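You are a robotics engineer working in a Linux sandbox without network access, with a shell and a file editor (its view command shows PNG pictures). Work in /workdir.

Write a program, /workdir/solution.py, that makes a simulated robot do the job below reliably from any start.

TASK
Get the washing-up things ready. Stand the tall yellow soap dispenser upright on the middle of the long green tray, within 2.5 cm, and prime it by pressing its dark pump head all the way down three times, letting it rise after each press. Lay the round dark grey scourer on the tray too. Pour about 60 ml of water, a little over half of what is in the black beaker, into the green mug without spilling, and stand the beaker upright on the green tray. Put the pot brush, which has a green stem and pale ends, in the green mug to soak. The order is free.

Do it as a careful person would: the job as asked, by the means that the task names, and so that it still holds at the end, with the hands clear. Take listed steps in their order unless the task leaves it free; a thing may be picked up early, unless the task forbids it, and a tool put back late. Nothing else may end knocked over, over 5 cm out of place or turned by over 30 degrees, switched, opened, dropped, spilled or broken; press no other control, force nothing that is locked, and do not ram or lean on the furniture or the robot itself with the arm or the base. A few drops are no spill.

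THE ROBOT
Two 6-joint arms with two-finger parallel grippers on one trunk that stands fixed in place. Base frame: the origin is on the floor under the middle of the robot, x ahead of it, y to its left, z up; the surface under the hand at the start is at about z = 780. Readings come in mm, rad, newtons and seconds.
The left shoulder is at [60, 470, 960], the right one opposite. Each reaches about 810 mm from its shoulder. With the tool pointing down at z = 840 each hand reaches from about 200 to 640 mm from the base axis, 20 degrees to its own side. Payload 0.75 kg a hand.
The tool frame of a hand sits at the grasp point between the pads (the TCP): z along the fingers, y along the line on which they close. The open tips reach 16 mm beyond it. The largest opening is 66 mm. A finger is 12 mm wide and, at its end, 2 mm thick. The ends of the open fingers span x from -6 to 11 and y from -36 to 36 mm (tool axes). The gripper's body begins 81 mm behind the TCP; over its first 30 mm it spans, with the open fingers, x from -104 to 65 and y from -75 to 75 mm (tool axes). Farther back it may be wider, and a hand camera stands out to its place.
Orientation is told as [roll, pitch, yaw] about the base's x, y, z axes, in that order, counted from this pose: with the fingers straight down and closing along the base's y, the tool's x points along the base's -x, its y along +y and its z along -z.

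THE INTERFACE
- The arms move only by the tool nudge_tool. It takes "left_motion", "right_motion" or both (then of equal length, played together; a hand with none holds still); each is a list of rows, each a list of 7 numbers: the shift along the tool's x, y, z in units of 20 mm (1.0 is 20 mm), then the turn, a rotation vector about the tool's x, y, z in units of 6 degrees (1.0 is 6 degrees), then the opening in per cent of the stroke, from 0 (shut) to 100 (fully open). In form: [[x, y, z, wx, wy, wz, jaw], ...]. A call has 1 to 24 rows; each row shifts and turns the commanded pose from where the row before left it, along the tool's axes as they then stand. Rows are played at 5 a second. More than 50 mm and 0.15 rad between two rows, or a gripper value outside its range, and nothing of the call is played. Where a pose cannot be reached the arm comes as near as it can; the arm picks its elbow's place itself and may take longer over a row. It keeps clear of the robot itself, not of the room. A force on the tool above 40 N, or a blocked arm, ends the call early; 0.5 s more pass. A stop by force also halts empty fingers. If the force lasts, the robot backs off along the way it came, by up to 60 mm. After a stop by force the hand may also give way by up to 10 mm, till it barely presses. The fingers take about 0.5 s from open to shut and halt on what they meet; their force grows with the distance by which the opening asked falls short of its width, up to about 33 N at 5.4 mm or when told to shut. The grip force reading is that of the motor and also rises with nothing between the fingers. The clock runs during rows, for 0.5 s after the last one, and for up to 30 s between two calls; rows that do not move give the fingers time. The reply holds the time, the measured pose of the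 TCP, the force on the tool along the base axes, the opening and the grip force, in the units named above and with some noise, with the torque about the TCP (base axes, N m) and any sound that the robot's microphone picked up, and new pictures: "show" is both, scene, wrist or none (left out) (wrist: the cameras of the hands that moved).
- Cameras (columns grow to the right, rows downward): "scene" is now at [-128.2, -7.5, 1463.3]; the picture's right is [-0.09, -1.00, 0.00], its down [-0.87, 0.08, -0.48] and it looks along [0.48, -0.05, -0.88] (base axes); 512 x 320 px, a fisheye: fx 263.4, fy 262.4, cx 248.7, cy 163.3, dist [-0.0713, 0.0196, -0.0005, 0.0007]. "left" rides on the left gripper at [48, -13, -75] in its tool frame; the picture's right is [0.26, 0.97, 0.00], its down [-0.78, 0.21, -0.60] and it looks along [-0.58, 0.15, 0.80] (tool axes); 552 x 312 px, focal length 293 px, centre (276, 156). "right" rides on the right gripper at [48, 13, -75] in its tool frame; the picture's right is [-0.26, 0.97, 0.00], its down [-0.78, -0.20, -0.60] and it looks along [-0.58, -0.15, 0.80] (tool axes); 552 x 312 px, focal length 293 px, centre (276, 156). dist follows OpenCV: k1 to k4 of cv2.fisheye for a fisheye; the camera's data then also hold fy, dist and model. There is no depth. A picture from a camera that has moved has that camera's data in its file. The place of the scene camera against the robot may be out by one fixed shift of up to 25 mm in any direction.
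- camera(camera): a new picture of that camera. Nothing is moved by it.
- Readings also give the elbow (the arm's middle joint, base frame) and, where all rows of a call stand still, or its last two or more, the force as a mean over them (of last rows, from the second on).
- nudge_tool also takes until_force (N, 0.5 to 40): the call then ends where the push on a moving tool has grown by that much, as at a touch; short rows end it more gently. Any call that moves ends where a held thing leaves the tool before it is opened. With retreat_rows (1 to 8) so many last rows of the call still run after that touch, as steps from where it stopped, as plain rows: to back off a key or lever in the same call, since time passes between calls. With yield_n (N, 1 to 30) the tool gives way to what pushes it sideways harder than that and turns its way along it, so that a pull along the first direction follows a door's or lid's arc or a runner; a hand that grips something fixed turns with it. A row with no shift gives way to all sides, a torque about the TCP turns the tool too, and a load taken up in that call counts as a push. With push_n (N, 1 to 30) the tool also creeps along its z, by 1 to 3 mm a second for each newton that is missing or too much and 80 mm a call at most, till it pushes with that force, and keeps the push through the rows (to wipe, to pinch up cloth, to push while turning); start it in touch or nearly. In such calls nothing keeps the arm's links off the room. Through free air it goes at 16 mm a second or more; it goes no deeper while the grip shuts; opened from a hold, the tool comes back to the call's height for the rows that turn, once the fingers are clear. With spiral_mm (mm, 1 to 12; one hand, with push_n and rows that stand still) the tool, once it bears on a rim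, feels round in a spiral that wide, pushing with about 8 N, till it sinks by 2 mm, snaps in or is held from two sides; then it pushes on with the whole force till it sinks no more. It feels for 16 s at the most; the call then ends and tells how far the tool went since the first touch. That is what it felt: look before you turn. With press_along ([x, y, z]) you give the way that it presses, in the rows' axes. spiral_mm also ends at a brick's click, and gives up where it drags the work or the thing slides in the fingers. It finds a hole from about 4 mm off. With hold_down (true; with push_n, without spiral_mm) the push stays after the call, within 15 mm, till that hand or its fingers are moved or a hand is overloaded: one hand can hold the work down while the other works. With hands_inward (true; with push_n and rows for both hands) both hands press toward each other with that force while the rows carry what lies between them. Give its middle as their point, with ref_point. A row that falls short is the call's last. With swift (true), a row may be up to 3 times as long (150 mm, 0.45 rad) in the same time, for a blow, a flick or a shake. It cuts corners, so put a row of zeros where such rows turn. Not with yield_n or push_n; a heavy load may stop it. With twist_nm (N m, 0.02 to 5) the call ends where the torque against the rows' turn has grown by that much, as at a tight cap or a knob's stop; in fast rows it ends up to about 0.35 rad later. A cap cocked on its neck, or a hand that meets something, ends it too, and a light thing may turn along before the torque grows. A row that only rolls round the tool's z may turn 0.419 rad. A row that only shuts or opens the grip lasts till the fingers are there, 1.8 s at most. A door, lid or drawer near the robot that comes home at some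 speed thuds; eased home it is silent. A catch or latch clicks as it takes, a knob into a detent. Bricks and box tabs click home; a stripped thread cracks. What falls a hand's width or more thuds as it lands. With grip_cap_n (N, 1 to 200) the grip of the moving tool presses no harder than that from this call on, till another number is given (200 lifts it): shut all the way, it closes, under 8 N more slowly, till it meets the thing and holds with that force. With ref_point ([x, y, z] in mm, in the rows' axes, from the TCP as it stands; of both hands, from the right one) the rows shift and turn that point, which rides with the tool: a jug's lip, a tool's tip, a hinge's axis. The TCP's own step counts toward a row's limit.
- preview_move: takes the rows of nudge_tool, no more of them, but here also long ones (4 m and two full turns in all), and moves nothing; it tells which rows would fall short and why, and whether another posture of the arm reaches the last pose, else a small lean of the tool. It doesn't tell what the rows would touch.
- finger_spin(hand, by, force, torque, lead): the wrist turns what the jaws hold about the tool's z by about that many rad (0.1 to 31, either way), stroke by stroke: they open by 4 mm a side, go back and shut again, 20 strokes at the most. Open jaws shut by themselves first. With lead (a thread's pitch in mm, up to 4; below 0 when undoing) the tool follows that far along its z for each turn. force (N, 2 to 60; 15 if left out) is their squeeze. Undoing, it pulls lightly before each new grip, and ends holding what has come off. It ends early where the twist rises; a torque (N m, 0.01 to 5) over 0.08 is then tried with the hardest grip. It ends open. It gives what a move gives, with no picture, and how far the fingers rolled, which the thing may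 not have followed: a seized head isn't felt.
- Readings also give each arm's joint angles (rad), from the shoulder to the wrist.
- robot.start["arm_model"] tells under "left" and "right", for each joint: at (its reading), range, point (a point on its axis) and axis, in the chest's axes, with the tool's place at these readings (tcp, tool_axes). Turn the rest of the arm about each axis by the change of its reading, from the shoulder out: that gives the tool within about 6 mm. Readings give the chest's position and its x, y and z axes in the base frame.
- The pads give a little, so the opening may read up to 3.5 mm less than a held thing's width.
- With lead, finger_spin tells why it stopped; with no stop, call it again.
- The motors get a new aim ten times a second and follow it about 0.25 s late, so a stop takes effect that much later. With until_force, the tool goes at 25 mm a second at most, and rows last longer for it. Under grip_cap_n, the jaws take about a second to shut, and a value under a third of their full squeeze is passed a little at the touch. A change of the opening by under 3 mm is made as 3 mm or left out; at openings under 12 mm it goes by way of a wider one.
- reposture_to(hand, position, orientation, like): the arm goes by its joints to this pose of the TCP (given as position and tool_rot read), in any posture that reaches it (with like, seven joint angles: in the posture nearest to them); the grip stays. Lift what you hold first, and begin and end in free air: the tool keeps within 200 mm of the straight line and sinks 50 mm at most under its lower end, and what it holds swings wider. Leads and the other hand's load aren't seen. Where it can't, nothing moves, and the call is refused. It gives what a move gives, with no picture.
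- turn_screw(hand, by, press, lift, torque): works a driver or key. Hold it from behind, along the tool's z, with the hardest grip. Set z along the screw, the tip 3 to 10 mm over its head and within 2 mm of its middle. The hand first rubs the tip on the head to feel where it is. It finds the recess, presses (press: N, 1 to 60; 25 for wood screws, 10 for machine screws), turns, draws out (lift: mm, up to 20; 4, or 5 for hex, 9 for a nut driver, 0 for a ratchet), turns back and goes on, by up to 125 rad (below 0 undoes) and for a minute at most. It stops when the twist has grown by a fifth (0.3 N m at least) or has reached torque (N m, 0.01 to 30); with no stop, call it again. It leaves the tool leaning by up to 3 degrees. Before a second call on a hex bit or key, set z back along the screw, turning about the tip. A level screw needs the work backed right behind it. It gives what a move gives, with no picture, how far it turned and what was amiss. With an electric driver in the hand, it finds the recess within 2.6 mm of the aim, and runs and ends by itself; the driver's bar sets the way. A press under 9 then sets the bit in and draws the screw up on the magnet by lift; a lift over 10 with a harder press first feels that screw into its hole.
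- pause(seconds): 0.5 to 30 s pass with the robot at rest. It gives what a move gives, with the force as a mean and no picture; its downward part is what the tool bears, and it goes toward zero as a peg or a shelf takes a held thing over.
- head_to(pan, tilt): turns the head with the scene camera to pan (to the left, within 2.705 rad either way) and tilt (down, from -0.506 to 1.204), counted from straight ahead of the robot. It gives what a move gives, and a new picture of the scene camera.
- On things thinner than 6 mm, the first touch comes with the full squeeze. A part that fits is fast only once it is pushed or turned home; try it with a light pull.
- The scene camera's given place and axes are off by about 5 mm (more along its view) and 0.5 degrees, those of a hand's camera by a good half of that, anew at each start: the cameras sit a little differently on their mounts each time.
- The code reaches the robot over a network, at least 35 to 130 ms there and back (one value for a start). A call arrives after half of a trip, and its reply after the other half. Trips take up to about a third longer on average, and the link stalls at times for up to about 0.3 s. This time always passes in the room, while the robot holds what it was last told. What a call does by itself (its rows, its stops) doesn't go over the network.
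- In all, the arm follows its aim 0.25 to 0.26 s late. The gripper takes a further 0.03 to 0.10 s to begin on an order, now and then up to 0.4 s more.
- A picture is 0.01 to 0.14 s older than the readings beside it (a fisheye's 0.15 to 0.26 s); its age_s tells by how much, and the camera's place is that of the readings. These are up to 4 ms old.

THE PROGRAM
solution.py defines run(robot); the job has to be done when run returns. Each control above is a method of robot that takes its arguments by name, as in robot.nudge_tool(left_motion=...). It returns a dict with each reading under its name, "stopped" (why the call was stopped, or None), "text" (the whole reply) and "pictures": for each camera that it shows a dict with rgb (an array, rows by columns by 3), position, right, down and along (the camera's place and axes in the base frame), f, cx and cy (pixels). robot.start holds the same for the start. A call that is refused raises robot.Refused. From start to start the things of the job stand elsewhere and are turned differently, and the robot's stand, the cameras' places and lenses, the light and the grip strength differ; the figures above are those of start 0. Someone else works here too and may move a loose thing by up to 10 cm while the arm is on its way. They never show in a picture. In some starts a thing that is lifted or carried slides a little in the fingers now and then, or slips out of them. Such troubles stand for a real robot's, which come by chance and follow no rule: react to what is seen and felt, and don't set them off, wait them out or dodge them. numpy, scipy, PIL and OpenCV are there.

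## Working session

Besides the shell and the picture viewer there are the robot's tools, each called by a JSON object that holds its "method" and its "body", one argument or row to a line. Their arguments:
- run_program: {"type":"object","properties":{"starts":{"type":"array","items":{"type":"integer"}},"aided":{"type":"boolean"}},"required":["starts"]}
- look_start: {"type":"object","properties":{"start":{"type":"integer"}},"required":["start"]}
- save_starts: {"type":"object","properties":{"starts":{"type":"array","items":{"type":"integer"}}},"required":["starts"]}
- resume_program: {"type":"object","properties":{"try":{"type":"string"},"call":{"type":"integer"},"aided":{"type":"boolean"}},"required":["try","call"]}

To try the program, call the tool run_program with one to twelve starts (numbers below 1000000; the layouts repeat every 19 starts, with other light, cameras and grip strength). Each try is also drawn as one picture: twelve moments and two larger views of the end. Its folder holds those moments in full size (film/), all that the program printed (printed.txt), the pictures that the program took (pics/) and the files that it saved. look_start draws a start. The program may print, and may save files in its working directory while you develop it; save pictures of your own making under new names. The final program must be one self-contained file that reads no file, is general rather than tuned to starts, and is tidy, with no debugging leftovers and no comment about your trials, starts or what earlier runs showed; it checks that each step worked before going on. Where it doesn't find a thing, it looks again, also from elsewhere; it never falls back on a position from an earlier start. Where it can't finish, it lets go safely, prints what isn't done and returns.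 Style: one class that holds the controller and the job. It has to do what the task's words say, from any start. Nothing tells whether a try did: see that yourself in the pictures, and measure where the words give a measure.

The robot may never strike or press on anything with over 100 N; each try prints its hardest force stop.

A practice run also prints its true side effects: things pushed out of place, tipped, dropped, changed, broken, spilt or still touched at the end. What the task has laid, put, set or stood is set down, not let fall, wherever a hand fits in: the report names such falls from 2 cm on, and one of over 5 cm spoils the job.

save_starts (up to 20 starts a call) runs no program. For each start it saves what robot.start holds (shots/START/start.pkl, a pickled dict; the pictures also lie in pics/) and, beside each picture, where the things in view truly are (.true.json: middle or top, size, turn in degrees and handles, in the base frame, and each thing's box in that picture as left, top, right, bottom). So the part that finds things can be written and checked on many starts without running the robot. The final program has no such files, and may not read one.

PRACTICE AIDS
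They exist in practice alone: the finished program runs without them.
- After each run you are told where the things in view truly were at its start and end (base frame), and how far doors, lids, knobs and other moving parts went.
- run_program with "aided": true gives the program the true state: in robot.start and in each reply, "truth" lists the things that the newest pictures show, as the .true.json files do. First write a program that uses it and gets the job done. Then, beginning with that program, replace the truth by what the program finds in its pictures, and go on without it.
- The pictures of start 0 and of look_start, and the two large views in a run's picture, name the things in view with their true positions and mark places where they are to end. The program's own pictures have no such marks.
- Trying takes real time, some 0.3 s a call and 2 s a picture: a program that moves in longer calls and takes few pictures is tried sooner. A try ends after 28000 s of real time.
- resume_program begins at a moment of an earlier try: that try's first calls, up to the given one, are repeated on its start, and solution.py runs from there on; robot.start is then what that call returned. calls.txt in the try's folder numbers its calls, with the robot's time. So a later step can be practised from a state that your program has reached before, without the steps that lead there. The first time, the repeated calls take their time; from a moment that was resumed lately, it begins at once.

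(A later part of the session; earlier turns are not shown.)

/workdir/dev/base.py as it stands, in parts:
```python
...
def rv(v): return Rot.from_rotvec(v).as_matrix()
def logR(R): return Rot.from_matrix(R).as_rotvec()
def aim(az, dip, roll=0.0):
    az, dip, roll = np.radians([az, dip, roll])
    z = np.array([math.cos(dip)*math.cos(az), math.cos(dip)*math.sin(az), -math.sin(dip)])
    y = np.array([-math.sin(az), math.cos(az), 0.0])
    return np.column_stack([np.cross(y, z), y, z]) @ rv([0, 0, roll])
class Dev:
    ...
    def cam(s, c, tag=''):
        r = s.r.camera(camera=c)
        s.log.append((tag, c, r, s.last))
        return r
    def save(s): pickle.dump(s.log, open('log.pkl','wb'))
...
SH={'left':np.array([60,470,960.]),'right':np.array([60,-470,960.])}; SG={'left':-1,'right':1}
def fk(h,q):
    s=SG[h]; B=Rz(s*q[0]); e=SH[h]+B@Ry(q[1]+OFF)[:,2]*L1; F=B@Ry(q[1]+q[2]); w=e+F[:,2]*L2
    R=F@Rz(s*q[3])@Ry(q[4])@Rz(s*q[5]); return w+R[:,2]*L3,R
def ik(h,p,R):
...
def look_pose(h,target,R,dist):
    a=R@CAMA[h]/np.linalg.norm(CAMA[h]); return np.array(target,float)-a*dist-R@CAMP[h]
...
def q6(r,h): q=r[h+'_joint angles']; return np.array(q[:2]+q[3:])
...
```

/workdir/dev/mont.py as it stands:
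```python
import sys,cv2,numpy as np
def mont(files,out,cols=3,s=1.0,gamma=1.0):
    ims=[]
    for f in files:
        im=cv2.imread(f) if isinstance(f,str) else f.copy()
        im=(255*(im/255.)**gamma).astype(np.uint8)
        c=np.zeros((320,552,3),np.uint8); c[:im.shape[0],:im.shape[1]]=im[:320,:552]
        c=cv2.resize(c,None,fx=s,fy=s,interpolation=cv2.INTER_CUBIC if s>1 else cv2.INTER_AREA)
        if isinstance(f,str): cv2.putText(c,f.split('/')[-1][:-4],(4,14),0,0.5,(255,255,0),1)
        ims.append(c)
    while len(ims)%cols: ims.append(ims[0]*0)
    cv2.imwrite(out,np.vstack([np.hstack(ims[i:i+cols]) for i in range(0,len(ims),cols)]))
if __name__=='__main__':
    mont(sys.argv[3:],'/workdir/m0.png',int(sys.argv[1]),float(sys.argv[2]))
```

View /workdir/m0.png

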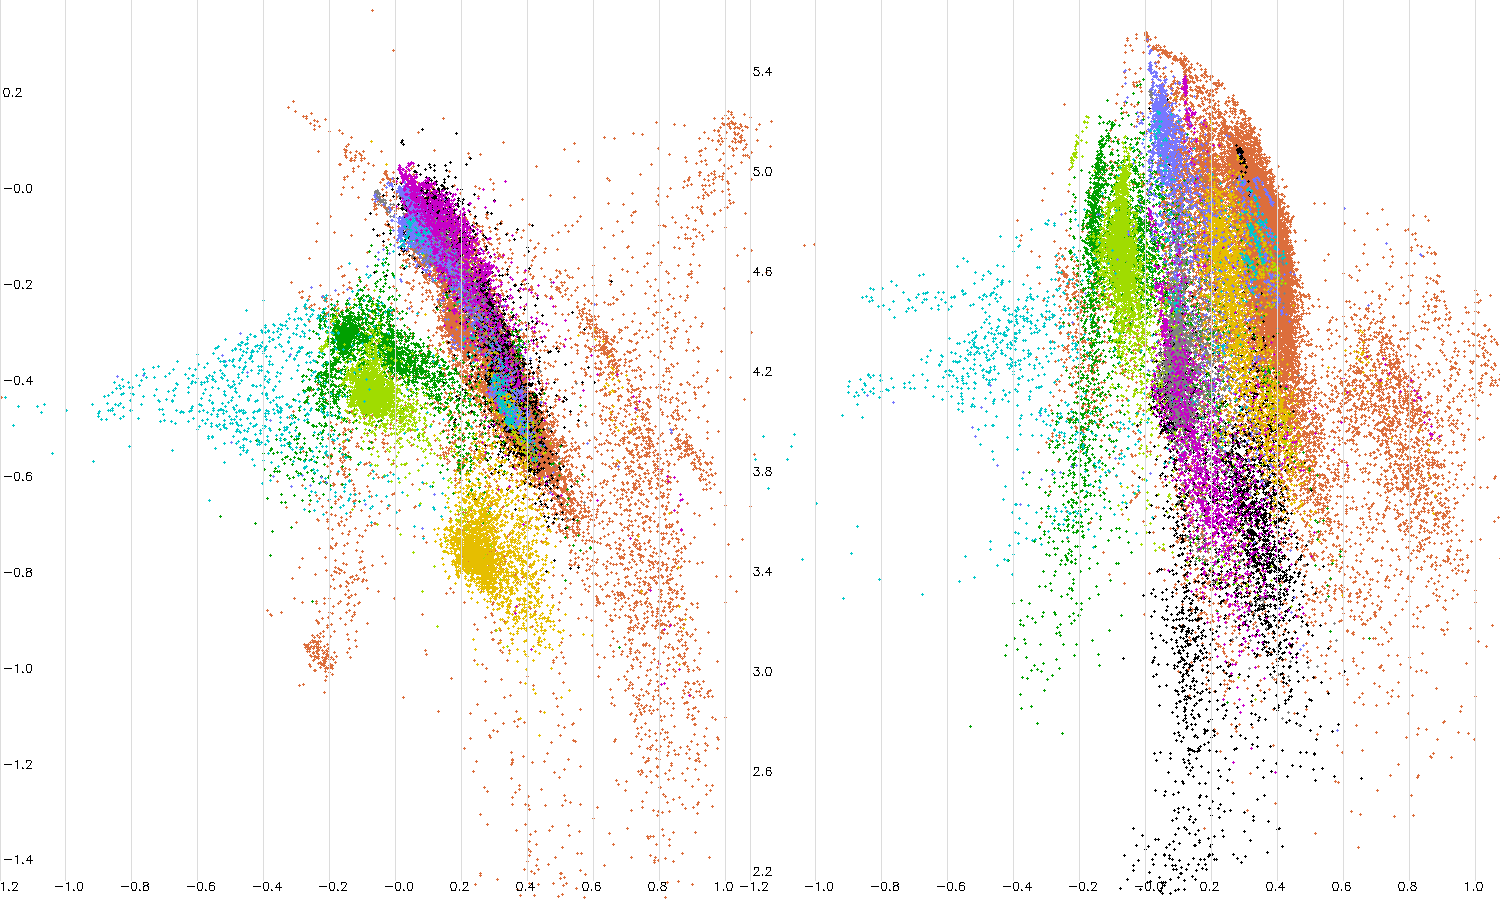

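```bash
cd /workdir
cat >> dev/base.py <<'E'
class J(Dev):
    def __init__(s,robot,off):
        super().__init__(robot); s.q={h:q6(s.last,h) for h in SH}; s.off=off; s.tgt=dict(s.q)
    def play(s,h,path,jaw=None,**kw):
        if jaw is not None: s.jaw[h]=jaw
        rows=[]; p,R=fk(h,s.q[h])
        for q in path:
            p1,R1=fk(h,q); rows.append([float(x) for x in [*(R.T@(p1-p)/20),*(logR(R.T@R1)/math.radians(6)),s.jaw[h]]]); p,R=p1,R1
        for i in range(0,len(rows),24):
            s.last=s.r.nudge_tool(**{h+'_motion':rows[i:i+24]},**kw)
            for k in s.last:
                if 'reach' in k or 'sound' in k or 'heard' in k: print('!!',k,s.last[k])
            if s.last['stopped']: print('!! stopped',s.last['stopped'])
        s.q[h]=path[-1]
    def true(s,h): return fk(h,q6(s.last,h)+s.off[h])
    def sol(s,h,p,R,ref=None):
        ref=s.tgt[h] if ref is None else ref
        return min([q-s.off[h] for q in ik(h,np.array(p,float),R)],key=lambda q:abs(q-ref).sum())
    def rep(s,h,tag):
        p,R=s.true(h); p1,R1=fk(h,s.tgt[h]+s.off[h])
        print(tag,h,'at',p.round(1),'err',(p-p1).round(1),np.degrees(logR(R@R1.T)).round(1),'dq',np.degrees(q6(s.last,h)-s.tgt[h]).round(1),'bias',np.degrees(s.q[h]-s.tgt[h]).round(1),'F',s.last[h+'_force'],'w',s.last[h+'_width'],s.last[h+'_grasp_force'],'t',s.last['t'])
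    def jmove(s,h,p,R,ref=None,step=.07):
        q=s.sol(h,p,R,ref); n=int(abs(q-s.q[h]).max()/step)+1; n=max(n,int(np.linalg.norm(fk(h,q)[0]-fk(h,s.q[h])[0])/25)+1); s.play(h,np.linspace(s.q[h],q,n+1)[1:]); s.tgt[h]=q; s.rep(h,'jmove')
    def line(s,h,p,R=None,step=10,astep=.06,about=None,**kw):
        p0,Ra=fk(h,s.tgt[h]+s.off[h]); R=Ra if R is None else R; w=logR(Ra.T@R); p=np.array(p,float); n=int(max(np.linalg.norm(p-p0)/step,np.linalg.norm(w)/astep))+1
        bias=s.q[h]-s.tgt[h]; path=[]; a=np.zeros(3) if about is None else about
        for i in range(1,n+1):
            Ri=Ra@rv(w*i/n); s.tgt[h]=s.sol(h,p0+Ra@a+(p+R@a-p0-Ra@a)*i/n-Ri@a,Ri); path.append(s.tgt[h]+bias)
        s.play(h,path,**kw); s.rep(h,'line')
    def settle(s,h,n=2,g=.8):
        for i in range(n):
            d=(s.tgt[h]-q6(s.last,h))*g; s.play(h,[s.q[h]+d/2,s.q[h]+d]); s.rep(h,'  settle')
    def grip(s,h,jaw,**kw): s.play(h,[s.q[h]]*3,jaw,**kw); s.rep(h,'grip')
    def pos(s,h): return fk(h,s.tgt[h]+s.off[h])[0]
OFF0={'left':np.radians([1.07,1.09,-1.21,-3.58,0.99,-1.4]),'right':np.radians([-1.22,.46,-1.54,2.,3.74,1.05])}
E
cat > dev/e4.py <<'E'
def run(robot):
    d = J(robot,OFF0); h='left'
    robot.head_to(pan=0.0, tilt=0.85)
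    d.jmove(h,[300,300,1100],aim(-30,90)); d.settle(h)
    for j in (100,80,60,35,15,0): d.grip(h,j); d.cam(h,'fingers')
    d.grip(h,100)
    b=np.array([431,49,780.]); mug=np.array([306+13.9,-39-5.6,780.])
    R=aim(-50-18,40); g=b+[0,0,38]
    d.jmove(h,g-R[:,2]*130+[0,0,60],R)
    d.line(h,g-R[:,2]*80); d.settle(h,3); d.cam(h,'pre')
    d.line(h,g-R[:,2]*35); d.settle(h,2); d.cam(h,'pre')
    d.line(h,g,step=6); d.settle(h,2); d.cam(h,'at')
    d.grip(h,0); d.cam(h,'held')
    d.line(h,g+[0,0,30],step=5); d.cam(h,'held')
    d.line(h,g+[0,0,125]); d.cam('scene')
    print([t for t in d.last['truth'] if t['name']=='beaker'])
    Rr=aim(50,110); d.jmove('right',look_pose('right',mug+[0,0,20],aim(50,100),300),aim(50,100)); d.cam('right','mug')
    lip=R.T@(np.array([0,0,47.])+aim(-68,0)[:,2]*31)
    az=-85; u=aim(az,0)[:,2]
    for t,H in ((0,95),(25,60),(40,38),(46,32),(50,30),(54,28),(58,25),(62,23),(66,21),(40,38),(0,95)):
        Rt=aim(az,40+t); d.line(h,mug+[0,0,95+H]-u*14-Rt@lip,Rt,about=lip,astep=.04)
        if 40<=t: d.settle(h,1); d.last=robot.pause(seconds=2); d.rep(h,'tilt %d'%t); r=d.cam('right','pour%d'%t); print([x for x in r['truth'] if x['name'] in('beaker','tea mug')])
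        if t==58: d.cam('scene'); d.cam(h)
    d.line(h,g+[0,0,125],R); d.line(h,g+[0,0,20]); d.settle(h,1)
    for k in range(7): d.line(h,d.pos(h)-[0,0,4],step=2)
    d.grip(h,100); d.line(h,g-R[:,2]*80); d.line(h,g-R[:,2]*130+[0,0,60])
    d.jmove(h,look_pose(h,b+[0,0,50],aim(-60,100),220),aim(-60,100)); d.cam(h,'level')
    d.jmove('right',look_pose('right',mug+[0,0,20],aim(50,112),230),aim(50,112)); d.cam('right','mug')
    d.save()
E
cat dev/base.py dev/e4.py > solution.py
```

```text
(no output)
```

{"method": "run_program", "body": {
  "starts": [0],
  "aided": true
}}

```text
start 0: the program crashed; ended at 91 s after 76 calls; force stops 1, the hardest at 40 N; side effects: cup black tipped; spilled 31 ml or g; cup black is still touched; something was spilt; picture: runs/006_start0/film.png
truly, at the start (base frame, mm): soap dispenser middle [476.0, 229.0, 887.0], turned 54.0 degrees; sponge tray middle [587.0, 39.0, 788.0], turned -96.0 degrees; soap pump middle [490.0, 219.0, 1024.0], slid to -0.0 (shut 0.0, open 14.0); steel scourer middle [471.0, -138.0, 793.0], turned 129.0 degrees; beaker middle [431.0, 49.0, 823.0], turned -144.0 degrees; tea mug middle [306.0, -39.0, 828.0], turned 158.0 degrees; pot brush middle [238.0, -229.0, 839.0], turned -111.0 degrees; small pot middle [350.0, -750.0, 818.0], turned -90.0 degrees
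truly, at the end (base frame, mm): soap dispenser middle [476.0, 229.0, 887.0], turned 54.0 degrees; sponge tray middle [587.0, 39.0, 788.0], turned -96.0 degrees; soap pump middle [490.0, 219.0, 1024.0], slid to -0.0 (shut 0.0, open 14.0); steel scourer middle [471.0, -138.0, 793.0], turned 129.0 degrees; beaker middle [325.0, 15.0, 902.0], turned -167.0 degrees; tea mug middle [306.0, -39.0, 828.0], turned 158.0 degrees; pot brush middle [238.0, -229.0, 839.0], turned -111.0 degrees; chilli pouch middle [580.0, -190.0, 790.0], turned 0.0 degrees; kelp pouch middle [580.0, -190.0, 783.0], turned 0.0 degrees; table stove knob middle [686.0, -35.0, 822.0], turned to 0.0 degrees (shut 0.0, open 150.0)
truly, parts that move: soap pump slides from 0 (shut) to 14 (open) mm: -0 at the start, -0 to -0 on the way, -0 at the end; table stove knob turns from 0 (shut) to 150 (open) degrees: 0 at the start, 0 to 0 on the way, 0 at the end; rice cooker cook key slides from 0 (shut) to 2 (open) mm: -0 at the start, -0 to -0 on the way, -0 at the end; cartridge cover turns from 0 (shut) to 115 (open) degrees: -0 at the start, -0 to -0 on the way, -0 at the end; cartridge lock lever slides from 0 (shut) to 28 (open) mm: 27.7 at the start, 27.7 to 27.7 on the way, 27.7 at the end
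] dq [  0.2 -15.8  33.2   7.4 -22.5   7.6] bias [ 11.3  41.3 -73.7 -20.8  84.4   7.4] F [-1.6, 4.4, 0.8] w 53.3 32.6 t 84.9
[{'name': 'beaker', 'centre': [266.0, 60.0, 880.0], 'size': [64.0, 61.0, 85.0], 'yaw': -160.0, 'tilt': 58, 'foot_top_z': [827.0, 932.0]}, {'name': 'tea mug', 'centre': [306.0, -39.0, 828.0], 'size': [110.0, 76.0, 95.0], 'yaw': 158.0, 'tilt': 0, 'foot_top_z': [780.0, 875.0]}]
!! left hand out of reach, approached as far as the arm can row 10 (row 10: the arm would meet the other arm; short by 4.0 mm and 0.017 rad)
line left at [322.7  18.7 898.2] err [ 8.7 -4.4  1.3] [ 3.  -0.9 -2.3] dq [ 0.2  3.  -5.7 -2.4  4.9 -1.1] bias [ 11.3  41.3 -73.7 -20.8  84.4   7.4] F [-7.9, 10.4, -3.6] w 53.3 32.4 t 87.5
!! left hand out of reach, approached as far as the arm can row 2 (row 2: the arm would meet the other arm; short by 3.0 mm and 0.017 rad)
  settle left at [323.7  15.6 898.6] err [ 9.7 -7.5  1.7] [ 2.  -0.7 -2.9] dq [-0.   3.1 -5.9 -1.5  4.2 -2.2] bias [ 11.1  38.9 -69.2 -18.9  80.5   8.3] F [-6.3, 9.5, -3.4] w 53.3 32.6 t 88.5
tilt 40 left at [323.9  15.1 899.2] err [10.  -8.   2.3] [ 1.9 -0.8 -2.9] dq [-0.   3.1 -6.  -1.5  4.2 -2.2] bias [ 11.1  38.9 -69.2 -18.9  80.5   8.3] F [-4.8, 6.7, -1.8] w 53.3 32.7 t 91.1
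[{'name': 'beaker', 'centre': [325.0, 15.0, 902.0], 'size': [64.0, 61.0, 85.0], 'yaw': -167.0, 'tilt': 41, 'foot_top_z': [845.0, 959.0]}, {'name': 'tea mug', 'centre': [306.0, -39.0, 828.0], 'size': [110.0, 76.0, 95.0], 'yaw': 158.0, 'tilt': 0, 'foot_top_z': [780.0, 875.0]}]
Traceback (most recent call last):
  File "solution.py", line 131, in run
    Rt=aim(az,40+t); d.line(h,mug+[0,0,95+H]-u*14-Rt@lip,Rt,about=lip,astep=.04)
                     ~~~~~~^^^^^^^^^^^^^^^^^^^^^^^^^^^^^^^^^^^^^^^^^^^^^^^^^^^^^
  File "solution.py", line 104, in line
    s.play(h,path,**kw); s.rep(h,'line')
    ~~~~~~^^^^^^^^^^^^^
  File "solution.py", line 85, in play
    s.last=s.r.nudge_tool(**{h+'_motion':rows[i:i+24]},**kw)
           ~~~~~~~~~~~~~~^^^^^^^^^^^^^^^^^^^^^^^^^^^^^^^^^^^
Refused: row 15 steps farther than a row can; nothing moved
```

```bash
cd /workdir; grep -v "^\[{'name': 'tea" runs/006_start0/printed.txt | sed "s/, 'size.*'tilt'\(: [0-9]*\), 'foot_top_z': \[8[0-9.]*, 9.*/\1/" | head -62 | cut -c1-215; ls runs/006_start0/pics/*.png | xargs -n1 basename | tr '\n' ' '
```

```text
jmove left at [ 302.6  298.4 1098.2] err [ 2.6 -1.6 -1.8] [-0.   0.7  0.3] dq [-0.3  0.9 -0.6  0.4  0.2 -0. ] bias [0. 0. 0. 0. 0. 0.] F [10.5, -8.6, 8.5] w 66.0 0.0 t 5.0
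  settle left at [ 300.4  299.9 1098.8] err [ 0.4 -0.1 -1.2] [-0.2  0.5 -0.1] dq [-0.3  0.2  0.   0.4  0.  -0.4] bias [ 0.3 -0.7  0.4 -0.3 -0.2  0. ] F [10.3, -8.6, 9.1] w 66.0 0.0 t 6.0
  settle left at [ 299.3  301.6 1099.6] err [-0.7  1.6 -0.4] [ 0.1 -0.1 -0.2] dq [-0.  -0.3  0.4 -0.2 -0.1 -0.2] bias [ 0.5 -0.9  0.4 -0.7 -0.2  0.3] F [11.2, -6.9, 8.8] w 66.0 0.0 t 7.0
grip left at [ 299.3  301.6 1099.6] err [-0.7  1.6 -0.4] [ 0.1 -0.1 -0.2] dq [-0.  -0.3  0.4 -0.2 -0.1 -0.2] bias [ 0.5 -0.9  0.4 -0.7 -0.2  0.3] F [10.5, -6.8, 7.8] w 66.0 0.0 t 8.2
grip left at [ 299.1  301.7 1100.2] err [-0.9  1.7  0.2] [ 0.  -0.3 -0.2] dq [-0.  -0.5  0.4 -0.2 -0.2 -0.2] bias [ 0.5 -0.9  0.4 -0.7 -0.2  0.3] F [11.4, -6.2, 7.0] w 53.0 0.1 t 9.7
grip left at [ 299.   301.8 1099.6] err [-1.   1.8 -0.4] [ 0.  -0.3 -0.2] dq [-0.  -0.5  0.5 -0.2 -0.3 -0.2] bias [ 0.5 -0.9  0.4 -0.7 -0.2  0.3] F [12.8, -7.0, 8.8] w 40.0 0.0 t 11.0
grip left at [ 298.8  301.4 1099.6] err [-1.2  1.4 -0.4] [-0.  -0.2 -0.2] dq [-0.  -0.5  0.5 -0.1 -0.3 -0.2] bias [ 0.5 -0.9  0.4 -0.7 -0.2  0.3] F [5.9, -5.1, 0.1] w 22.9 0.1 t 12.3
grip left at [ 299.2  302.1 1099.6] err [-0.8  2.1 -0.4] [-0.1 -0.1 -0. ] dq [-0.3 -0.5  0.5  0.  -0.3 -0.3] bias [ 0.5 -0.9  0.4 -0.7 -0.2  0.3] F [5.7, -4.9, 0.4] w 9.9 0.0 t 13.8
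grip left at [ 298.6  301.6 1100.2] err [-1.4  1.6  0.2] [ 0.  -0.4 -0.3] dq [ 0.1 -0.6  0.5 -0.3 -0.3 -0.2] bias [ 0.5 -0.9  0.4 -0.7 -0.2  0.3] F [5.2, -3.1, 0.4] w 0.0 26.2 t 15.3
grip left at [ 298.6  301.6 1100.2] err [-1.4  1.6  0.2] [-0.1 -0.3 -0.2] dq [-0.  -0.6  0.5 -0.1 -0.3 -0.2] bias [ 0.5 -0.9  0.4 -0.7 -0.2  0.3] F [5.9, -5.7, 3.7] w 66.0 0.0 t 17.0
jmove left at [394.  139.2 968.4] err [ 0.3 -2.1  6.8] [-0.9 -0.5 -0.5] dq [-0.1 -0.4 -0.4  0.9  0.6 -0.9] bias [0. 0. 0. 0. 0. 0.] F [2.7, -1.4, 7.0] w 66.0 0.1 t 22.4
line left at [406.8 107.8 873. ] err [-1.3  2.   3.5] [-0.3 -0.2  0.1] dq [-0.1 -0.8  0.7  0.5  0.1 -0.6] bias [0. 0. 0. 0. 0. 0.] F [-9.5, 9.5, 4.5] w 66.0 0.1 t 25.0
  settle left at [407.1 106.2 869.8] err [-1.   0.4  0.3] [-0.1  0.2  0.1] dq [-0.  -0.2  0.2  0.1  0.1  0.1] bias [ 0.1  0.6 -0.5 -0.4 -0.1  0.5] F [-9.3, 8.2, 5.4] w 66.0 0.1 t 26.0
  settle left at [407.4 105.9 869. ] err [-0.6  0.1 -0.4] [-0.1  0.3  0.1] dq [-0.   0.   0.1  0.1  0.1  0.1] bias [ 0.1  0.8 -0.7 -0.5 -0.2  0.4] F [-11.0, 8.1, 4.8] w 66.0 0.0 t 27.0
  settle left at [408.7 105.3 870.2] err [ 0.7 -0.5  0.7] [-0.1 -0.   0. ] dq [-0.   0.  -0.2 -0.3  0.   0.3] bias [ 0.1  0.7 -0.8 -0.6 -0.3  0.3] F [-10.8, 8.8, 2.4] w 66.0 0.0 t 28.0
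line left at [420.6  72.6 839.4] err [-0.4 -1.2 -1.1] [-0.1  0.1 -0. ] dq [ 0.1  0.2 -0.1  0.4  0.  -0.3] bias [ 0.1  0.7 -0.8 -0.6 -0.3  0.3] F [-9.7, 10.6, 5.4] w 66.0 0.1 t 29.6
  settle left at [421.2  72.1 840.1] err [ 0.3 -1.7 -0.4] [-0.2 -0.1 -0. ] dq [ 0.1  0.2 -0.2  0.6  0.  -0.4] bias [ 0.   0.5 -0.7 -1.  -0.3  0.5] F [-4.6, 3.7, 3.5] w 66.0 0.0 t 30.6
  settle left at [422.   72.7 840.2] err [ 1.1 -1.1 -0.3] [-0.1 -0.2 -0.1] dq [ 0.   0.2 -0.3  0.3  0.  -0.4] bias [-0.1  0.4 -0.5 -1.4 -0.3  0.9] F [-6.1, 5.1, 2.1] w 66.0 0.0 t 31.6
line left at [432.1  51.9 818.2] err [1.1 2.9 0.2] [ 0.  -0.2 -0.1] dq [-0.4 -0.2  0.3  0.2  0.2 -0.6] bias [-0.1  0.4 -0.5 -1.4 -0.3  0.9] F [-8.3, 10.6, 7.1] w 66.0 0.0 t 33.5
  settle left at [431.6  49.5 818.4] err [0.6 0.5 0.4] [ 0.2  0.  -0.1] dq [-0.1 -0.1 -0.2 -1.3 -0.1  1.1] bias [ 0.2  0.5 -0.8 -1.5 -0.5  1.4] F [-9.7, 9.5, 4.8] w 66.0 0.0 t 34.5
  settle left at [431.8  48.  819. ] err [ 0.8 -1.   1. ] [ 0.2 -0.  -0.1] dq [ 0.  -0.  -0.4 -1.4 -0.2  1.4] bias [ 0.3  0.5 -0.6 -0.5 -0.4  0.5] F [-6.4, 8.0, 6.6] w 66.0 0.0 t 35.5
grip left at [432.6  47.5 818.9] err [ 1.6 -1.5  0.9] [ 0.  -0.3  0. ] dq [ 0.1  0.1 -0.5 -0.4 -0.3  0.3] bias [ 0.3  0.5 -0.6 -0.5 -0.4  0.5] F [-5.4, 6.9, 5.6] w 53.6 33.0 t 37.0
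line left at [429.8  50.3 825.4] err [ -1.2   1.3 -22.6] [1.6 1.3 0.1] dq [ 0.1  2.7 -0.7 -0.1 -0.3 -0. ] bias [ 0.3  0.5 -0.6 -0.5 -0.4  0.5] F [6.4, -5.2, -10.7] w 53.6 32.8 t 39.1
line left at [431.   49.6 916.7] err [  0.    0.6 -26.3] [1.7 1.8 0.4] dq [ 0.1  2.8  0.   0.3 -0.6 -0.1] bias [ 0.3  0.5 -0.6 -0.5 -0.4  0.5] F [-1.2, 1.0, -9.8] w 53.6 32.8 t 41.8
[{'name': 'beaker', 'centre': [431.0, 51.0, 920.0]: 2
jmove right at [ 236.1 -103.1  984.9] err [ 2.1 -5.9  0.4] [-1.1 -0.3 -0.1] dq [-0.2 -0.3  0.5 -0.8  0.7 -0. ] bias [0. 0. 0. 0. 0. 0.] F [-5.7, -15.2, -2.4] w 66.0 0.1 t 46.1
line left at [320.8  -0.7 908.8] err [  4.8  -1.  -14.2] [1.4 0.3 0.4] dq [-0.1  2.1 -1.  -1.1 -0.5  0.9] bias [ 0.3  0.5 -0.6 -0.5 -0.4  0.5] F [5.8, -5.3, -6.0] w 53.6 33.3 t 49.4
!! stopped stopped in row 10 (left hand): the force on the tool passed its limit at 40 N (the readings are from after the stop) (hand on the other arm); the commanded pose is now the measured one
line left at [330.7  26.1 901.5] err [16.2  8.9 -4. ] [-6.8 -0.   3.1] dq [-3.4 -1.6  5.9 10.1 -8.3 -8.8] bias [ 0.3  0.5 -0.6 -0.5 -0.4  0.5] F [6.2, -7.6, 1.5] w 53.6 33.3 t 51.8
line left at [329.4  34.8 893.6] err [15.4 11.7 -3.3] [-7.  -0.3  3.3] dq [ -3.5  -3.6   7.9   5.1 -10.1  -3.4] bias [ 0.3  0.5 -0.6 -0.5 -0.4  0.5] F [-10.5, 16.7, -3.0] w 53.6 32.5 t 53.8
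  settle left at [318.6  27.3 899.4] err [4.7 4.2 2.5] [-1.3 -0.9  1.5] dq [-0.6 -1.4  2.1 -0.2 -2.3  0.8] bias [ 3.1  3.4 -7.  -4.6  7.7  3.2] F [-10.4, 18.1, -4.1] w 53.6 33.3 t 54.8
tilt 40 left at [318.2  26.6 899.3] err [4.3 3.5 2.4] [-1.2 -1.   1.3] dq [-0.5 -1.3  1.9 -0.3 -2.2  0.8] bias [ 3.1  3.4 -7.  -4.6  7.7  3.2] F [-8.9, 15.0, -3.3] w 53.6 32.9 t 57.4
[{'name': 'beaker', 'centre': [319.0, 27.0, 902.0]: 38
line left at [319.7  29.7 899.4] err [5.8 5.2 2.8] [-1.1 -1.6  2.2] dq [-0.5 -1.7  2.4 -1.  -2.5  2. ] bias [ 3.1  3.4 -7.  -4.6  7.7  3.2] F [-10.9, 18.1, -3.9] w 53.6 32.9 t 58.7
  settle left at [317.5  27.2 899.3] err [3.6 2.7 2.6] [-0.2 -1.   1. ] dq [-0.2 -0.8  0.8 -0.8 -0.8  1. ] bias [ 3.5  4.8 -8.9 -3.8  9.7  1.6] F [-11.9, 18.6, -3.8] w 53.6 32.4 t 59.7
tilt 46 left at [317.4  26.6 900.2] err [3.5 2.2 3.5] [-0.3 -0.9  1. ] dq [-0.2 -0.8  0.6 -0.7 -0.7  1. ] bias [ 3.5  4.8 -8.9 -3.8  9.7  1.6] F [-10.0, 15.8, -3.6] w 53.6 32.5 t 62.3
[{'name': 'beaker', 'centre': [318.0, 26.0, 903.0]: 45
line left at [317.4  26.6 900.2] err [3.6 1.6 1.6] [-4.3 -1.3  1. ] dq [-0.8 -3.1  5.3  1.1 -6.5 -0.2] bias [ 3.5  4.8 -8.9 -3.8  9.7  1.6] F [-8.8, 15.7, -2.3] w 53.6 32.7 t 63.4
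  settle left at [317.7  26.2 900.3] err [3.9 1.1 1.7] [-4.4 -1.3  1. ] dq [-0.8 -3.1  5.2  1.1 -6.5 -0.2] bias [  4.1   7.3 -13.1  -4.7  14.9   1.7] F [-8.0, 14.7, -2.4] w 53.6 32.9 t 64.4
tilt 50 left at [317.1  25.2 900.9] err [3.3 0.1 2.3] [-4.5 -1.4  0.9] dq [-0.7 -3.1  5.   1.1 -6.5 -0.2] bias [  4.1   7.3 -13.1  -4.7  14.9   1.7] F [-7.0, 11.3, -1.0] w 53.6 32.9 t 67.0
[{'name': 'beaker', 'centre': [318.0, 25.0, 903.0]: 45
line left at [317.1  25.2 900.9] err [ 3.3 -0.2  0.4] [-8.4 -1.7  0.9] dq [ -1.4  -5.8  10.1   2.8 -12.5  -1.1] bias [  4.1   7.3 -13.1  -4.7  14.9   1.7] F [-5.4, 10.2, -2.2] w 53.6 32.8 t 68.1
!! left hand out of reach, approached as far as the arm can row 1 (row 1: the arm would meet the other arm; short by 4.0 mm and 0.052 rad)
  settle left at [317.1  25.2 900.9] err [ 3.3 -0.2  0.4] [-8.4 -1.7  0.9] dq [ -1.4  -5.8  10.1   2.8 -12.5  -1.1] bias [  5.2  11.9 -21.2  -6.9  24.9   2.6] F [-6.5, 10.7, -2.7] w 53.6 33.1 t 68.9
tilt 54 left at [317.1  25.2 900.4] err [ 3.3 -0.2 -0. ] [-8.4 -1.7  0.9] dq [ -1.4  -5.7  10.    2.8 -12.4  -1.1] bias [  5.2  11.9 -21.2  -6.9  24.9   2.6] F [-5.0, 8.4, -1.6] w 53.6 33.2 t 71.4
[{'name': 'beaker', 'centre': [318.0, 25.0, 903.0]: 45
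line left at [317.1  25.2 900.4] err [ 3.3 -0.3 -1. ] [-12.3  -2.1   0.8] dq [ -2.   -8.7  15.4   4.3 -18.5  -1.7] bias [  5.2  11.9 -21.2  -6.9  24.9   2.6] F [-4.4, 7.4, -0.8] w 53.6 32.9 t 72.5
!! left hand out of reach, approached as far as the arm can row 1 (row 1: the arm would meet the other arm; short by 9.0 mm and 0.087 rad)
  settle left at [317.1  25.2 900.4] err [ 3.3 -0.3 -1. ] [-12.3  -2.1   0.8] dq [ -2.   -8.7  15.4   4.3 -18.5  -1.7] bias [  6.8  18.9 -33.5 -10.3  39.7   4. ] F [-4.2, 6.8, -1.6] w 53.6 33.3 t 73.3
tilt 58 left at [317.1  25.2 900.4] err [ 3.3 -0.3 -1. ] [-12.3  -2.1   0.8] dq [ -2.   -8.7  15.4   4.3 -18.5  -1.7] bias [  6.8  18.9 -33.5 -10.3  39.7   4. ] F [-3.4, 6.3, -0.7] w 53.6 32.9 t 75.9
[{'name': 'beaker', 'centre': [318.0, 25.0, 903.0]: 45
!! left hand out of reach, approached as far as the arm can row 1 (row 1: the arm would meet the other arm; short by 4.0 mm and 0.035 rad)
line left at [317.   25.3 899.4] err [ 3.2  0.1 -3.9] [-16.2  -2.4   0.8] dq [ -2.5 -12.   21.6   5.8 -24.9  -2.1] bias [  6.8  18.9 -33.5 -10.3  39.7   4. ] F [-3.8, 6.0, -0.8] w 53.6 32.7 t 77.0
!! left hand out of reach, approached as far as the arm can row 1 (row 1: the arm would meet the other arm; short by 19.0 mm and 0.122 rad)
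  settle left at [317.   25.3 899.4] err [ 3.2  0.1 -3.9] [-16.2  -2.4   0.8] dq [ -2.5 -12.   21.6   5.8 -24.9  -2.1] bias [  8.8  28.5 -50.8 -14.9  59.6   5.6] F [-3.8, 6.1, -0.4] w 53.6 32.7 t 77.8
tilt 62 left at [317.2  25.  899.7] err [ 3.4 -0.2 -3.6] [-16.3  -2.4   0.7] dq [ -2.5 -12.   21.5   5.8 -24.9  -2.2] bias [  8.8  28.5 -50.8 -14.9  59.6   5.6] F [-3.8, 7.6, -0.8] w 53.6 32.8 t 80.4
[{'name': 'beaker', 'centre': [318.0, 25.0, 902.0]: 45
!! left hand out of reach, approached as far as the arm can row 1 (row 1: the arm would meet the other arm; short by 6.0 mm and 0.035 rad)
line left at [315.4  27.2 899.5] err [ 1.6  2.5 -5.7] [-19.6  -2.3   0.7] dq [ -3.1 -16.   28.7   7.4 -31.   -2.2] bias [  8.8  28.5 -50.8 -14.9  59.6   5.6] F [-10.6, 18.3, -3.6] w 53.6 32.8 t 81.3
  settle left at [266.6  58.  879.3] err [-47.2  33.3 -25.9] [-8.   2.2  7.6] dq [  0.2 -15.9  32.9   7.3 -22.8   7.4] bias [ 11.3  41.3 -73.7 -20.8  84.4   7.4] F [1.1, -2.6, 2.1] w 53.6 32.9 t 82.3
tilt 66 left at [265.1  60.  877.3] err [-48.7  35.3 -27.9] [-7.4  2.5  7.7] dq [  0.2 -15.8  33.2   7.4 -22.5   7.6] bias [ 11.3  41.3 -73.7 -20.8  84.4   7.4] F [-1.6, 4.4, 0.8] w 53.3 32.6 t 84.9
[{'name': 'beaker', 'centre': [266.0, 60.0, 880.0]: 58
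000_left.png 000_right.png 000_scene.png 001_scene.png 007_left.png 009_left.png 011_left.png 014_left.png 016_left.png 018_left.png 027_left.png 031_left.png 036_left.png 038_left.png 041_left.png 043_scene.png 045_right.png 053_right.png 058_right.png 062_right.png 067_right.png 072_right.png 073_scene.png 074_left.png 078_right.png 083_right.png 088_right.png 
```

```bash
cd /workdir
python3 dev/mont.py 3 0.9 runs/006_start0/pics/{007,011,016,027,031,036,041}_left.png runs/006_start0/pics/058_right.png runs/006_start0/pics/073_scene.png
python3 - <<'E'
s=open('/workdir/dev/e4.py').read()
s=s.replace("""    for j in (100,80,60,35,15,0): d.grip(h,j); d.cam(h,'fingers')
""","""    for j in (100,80,60,35,15,0): d.grip(h,j); d.cam(h,'fingers')
""")
s=s.replace("""Rr=aim(50,110); d.jmove('right',look_pose('right',mug+[0,0,20],aim(50,100),300),aim(50,100)); d.cam('right','mug')""",
"""d.jmove('right',look_pose('right',mug+[0,0,60],aim(60,75),380),aim(60,75)); d.cam('right','mug')""")
s=s.replace("(46,32),(50,30),(54,28),(58,25),(62,23),(66,21),(40,38),(0,95)","(50,30),(54,28),(58,25),(62,23),(66,21),(40,38),(0,95)")
s=s.replace("print([x for x in r['truth'] if x['name'] in('beaker','tea mug')])","print([(x['centre'],x['tilt']) for x in r['truth'] if x['name'] in('beaker',)])")
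s=s.replace("d.line(h,g+[0,0,125]); d.cam('scene')","d.line(h,g+[0,0,125]); d.settle(h); d.cam('scene')")
s=s.replace("if 40<=t: d.settle(h,1); d.last","d.settle(h,1)\n        if 40<=t: d.last")
open('/workdir/dev/e4.py','w').write(s)
E
cat dev/base.py dev/e4.py > solution.py
```

```text
(no output)
```

View /workdir/m0.png

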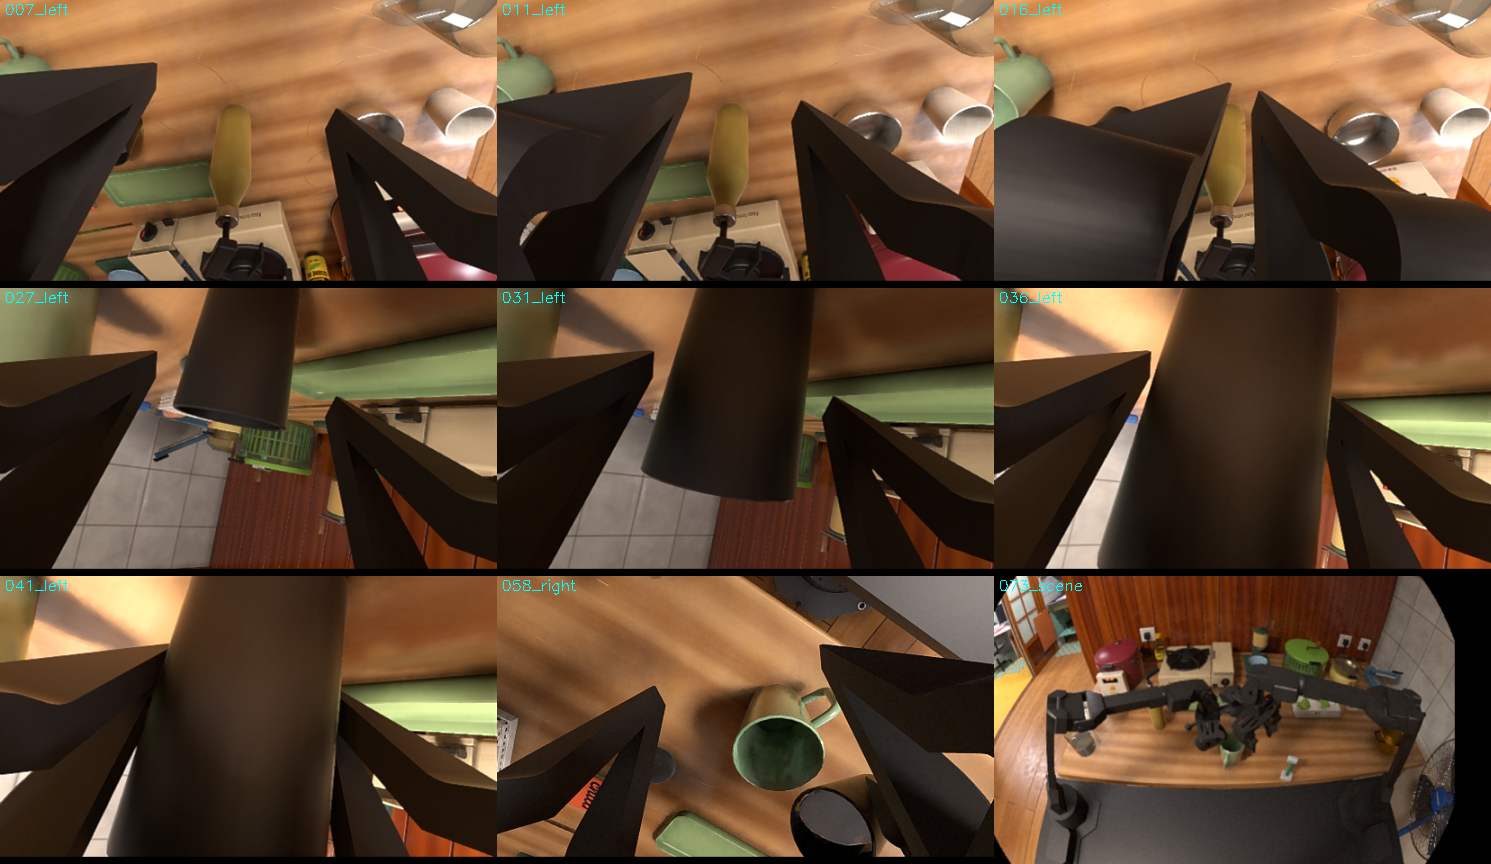

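{"method": "run_program", "body": {
  "starts": [0],
  "aided": true
}}

```text
start 0: the program ran to its end; ended at 130 s after 94 calls; force stops 1, the hardest at 40 N; side effects: spilled 28 ml or g; something was spilt; picture: runs/007_start0/film.png
truly, at the start (base frame, mm): soap dispenser middle [476.0, 229.0, 887.0], turned 54.0 degrees; sponge tray middle [587.0, 39.0, 788.0], turned -96.0 degrees; soap pump middle [490.0, 219.0, 1024.0], slid to -0.0 (shut 0.0, open 14.0); steel scourer middle [471.0, -138.0, 793.0], turned 129.0 degrees; beaker middle [431.0, 49.0, 823.0], turned -144.0 degrees; tea mug middle [306.0, -39.0, 828.0], turned 158.0 degrees; pot brush middle [238.0, -229.0, 839.0], turned -111.0 degrees; small pot middle [350.0, -750.0, 818.0], turned -90.0 degrees
truly, at the end (base frame, mm): soap dispenser middle [476.0, 229.0, 887.0], turned 54.0 degrees; sponge tray middle [587.0, 39.0, 788.0], turned -96.0 degrees; steel scourer middle [471.0, -138.0, 793.0], turned 129.0 degrees; beaker middle [432.0, 49.0, 823.0], turned -143.0 degrees; tea mug middle [311.0, -33.0, 828.0], turned 151.0 degrees; pot brush middle [238.0, -229.0, 839.0], turned -111.0 degrees; chilli pouch middle [580.0, -190.0, 790.0], turned 0.0 degrees; kelp pouch middle [580.0, -190.0, 783.0], turned 0.0 degrees; steel rice bowl middle [545.0, 435.0, 808.0], turned -90.0 degrees; water jug middle [350.0, 510.0, 845.0], turned -90.0 degrees; table stove middle [830.0, 97.0, 837.0], turned -90.0 degrees; cartridge cover middle [830.0, -27.0, 870.0], turned to -0.0 degrees (shut 0.0, open 115.0)
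truly, parts that move: soap pump slides from 0 (shut) to 14 (open) mm: -0 at the start, -0 to -0 on the way, -0 at the end; table stove knob turns from 0 (shut) to 150 (open) degrees: 0 at the start, 0 to 0 on the way, 0 at the end; rice cooker cook key slides from 0 (shut) to 2 (open) mm: -0 at the start, -0 to -0 on the way, -0 at the end; cartridge cover turns from 0 (shut) to 115 (open) degrees: -0 at the start, -0 to -0 on the way, -0 at the end; cartridge lock lever slides from 0 (shut) to 28 (open) mm: 27.7 at the start, 27.7 to 27.7 on the way, 27.7 at the end
432.4  49.1 841.5] err [1.4 0.1 3.5] [-0.4 -0.6  0.1] dq [-0.1 -0.3  0.2  1.4  0.  -1.6] bias [ 0.   0.1  0.4  0.1 -0.  -0.3] F [3.6, -1.8, 3.2] w 53.0 32.4 t 106.0
line left at [431.6  50.1 835.4] err [0.6 1.1 1.4] [-0.1 -0.3  0.2] dq [-0.1 -0.3  0.3  0.9 -0.1 -0.9] bias [ 0.   0.1  0.4  0.1 -0.  -0.3] F [-0.6, 0.7, 1.8] w 53.0 32.1 t 107.3
line left at [431.1  50.7 830.8] err [0.1 1.7 0.8] [ 0.1 -0.1  0.2] dq [-0.1 -0.3  0.3  0.3 -0.1 -0.3] bias [ 0.   0.1  0.4  0.1 -0.  -0.3] F [-2.0, 1.4, 4.2] w 53.0 32.2 t 108.5
line left at [431.4  50.9 827.4] err [0.4 1.9 1.4] [ 0.1 -0.1  0.3] dq [-0.1 -0.4  0.3  0.1 -0.3 -0.1] bias [ 0.   0.1  0.4  0.1 -0.  -0.3] F [-2.9, 1.5, 4.5] w 53.0 32.6 t 109.7
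line left at [431.1  50.7 823.7] err [0.1 1.7 1.7] [ 0.  -0.   0.2] dq [-0.1 -0.4  0.4  0.  -0.1  0. ] bias [ 0.   0.1  0.4  0.1 -0.  -0.3] F [-1.5, 1.1, 5.3] w 53.0 32.3 t 110.9
line left at [431.   50.8 819.9] err [0.  1.8 1.9] [ 0.1 -0.1  0.2] dq [-0.1 -0.5  0.4  0.  -0.2 -0.1] bias [ 0.   0.1  0.4  0.1 -0.  -0.3] F [-1.7, 1.3, 5.4] w 53.0 31.6 t 112.1
line left at [431.5  50.  819. ] err [0.5 1.  5. ] [-0.4 -0.2  0.3] dq [-0.1 -0.7  0.4  0.5 -0.  -0.3] bias [ 0.   0.1  0.4  0.1 -0.  -0.3] F [-3.5, 3.5, 7.4] w 53.0 32.4 t 113.3
line left at [431.2  49.4 818.3] err [0.2 0.4 8.3] [-0.5 -0.3  0.1] dq [-0.1 -1.1  0.5 -0.1  0.1  0.2] bias [ 0.   0.1  0.4  0.1 -0.  -0.3] F [-7.9, 6.4, 10.0] w 53.0 32.7 t 114.5
grip left at [431.1  50.1 813.8] err [0.1 1.1 3.8] [-0.2 -0.3  0.1] dq [-0.1 -0.6  0.4  0.3  0.  -0.4] bias [ 0.   0.1  0.4  0.1 -0.  -0.3] F [-4.2, 5.8, 6.0] w 66.0 0.0 t 115.9
line left at [404.7 105.5 856. ] err [ -3.3  -0.3 -13.4] [0.9 1.  0. ] dq [ 0.4  1.6  0.1  1.2 -0.3 -1. ] bias [ 0.   0.1  0.4  0.1 -0.  -0.3] F [12.1, -10.3, -7.1] w 66.0 0.0 t 118.3
line left at [392.4 141.7 952.5] err [-1.3  0.4 -9.1] [0.5 0.6 0.1] dq [ 0.1  0.8  0.6  1.1 -0.5 -1.1] bias [ 0.   0.1  0.4  0.1 -0.  -0.3] F [13.4, -9.7, -4.0] w 66.0 0.1 t 120.9
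jmove left at [383.4  92.3 946.6] err [0.2 0.5 3.2] [-0.8 -0.1  0.2] dq [-0.2 -0.7  0.6  0.4 -0.5 -0. ] bias [0. 0. 0. 0. 0. 0.] F [-16.2, 19.1, -6.0] w 66.0 0.1 t 125.5
!! stopped stopped in row 18 (right hand): the force on the tool passed its limit at 40 N (the readings are from after the stop) (hand on the other arm); the commanded pose is now the measured one
jmove right at [279.  -65.8 961.8] err [ 0.3 -5.7 28.6] [ 2.  -3.1 -0.4] dq [ 0.2 -4.8  2.3 -1.5 -0.8  0.8] bias [0. 0. 0. 0. 0. 0.] F [10.8, 20.3, 8.1] w 66.0 0.1 t 130.0
```

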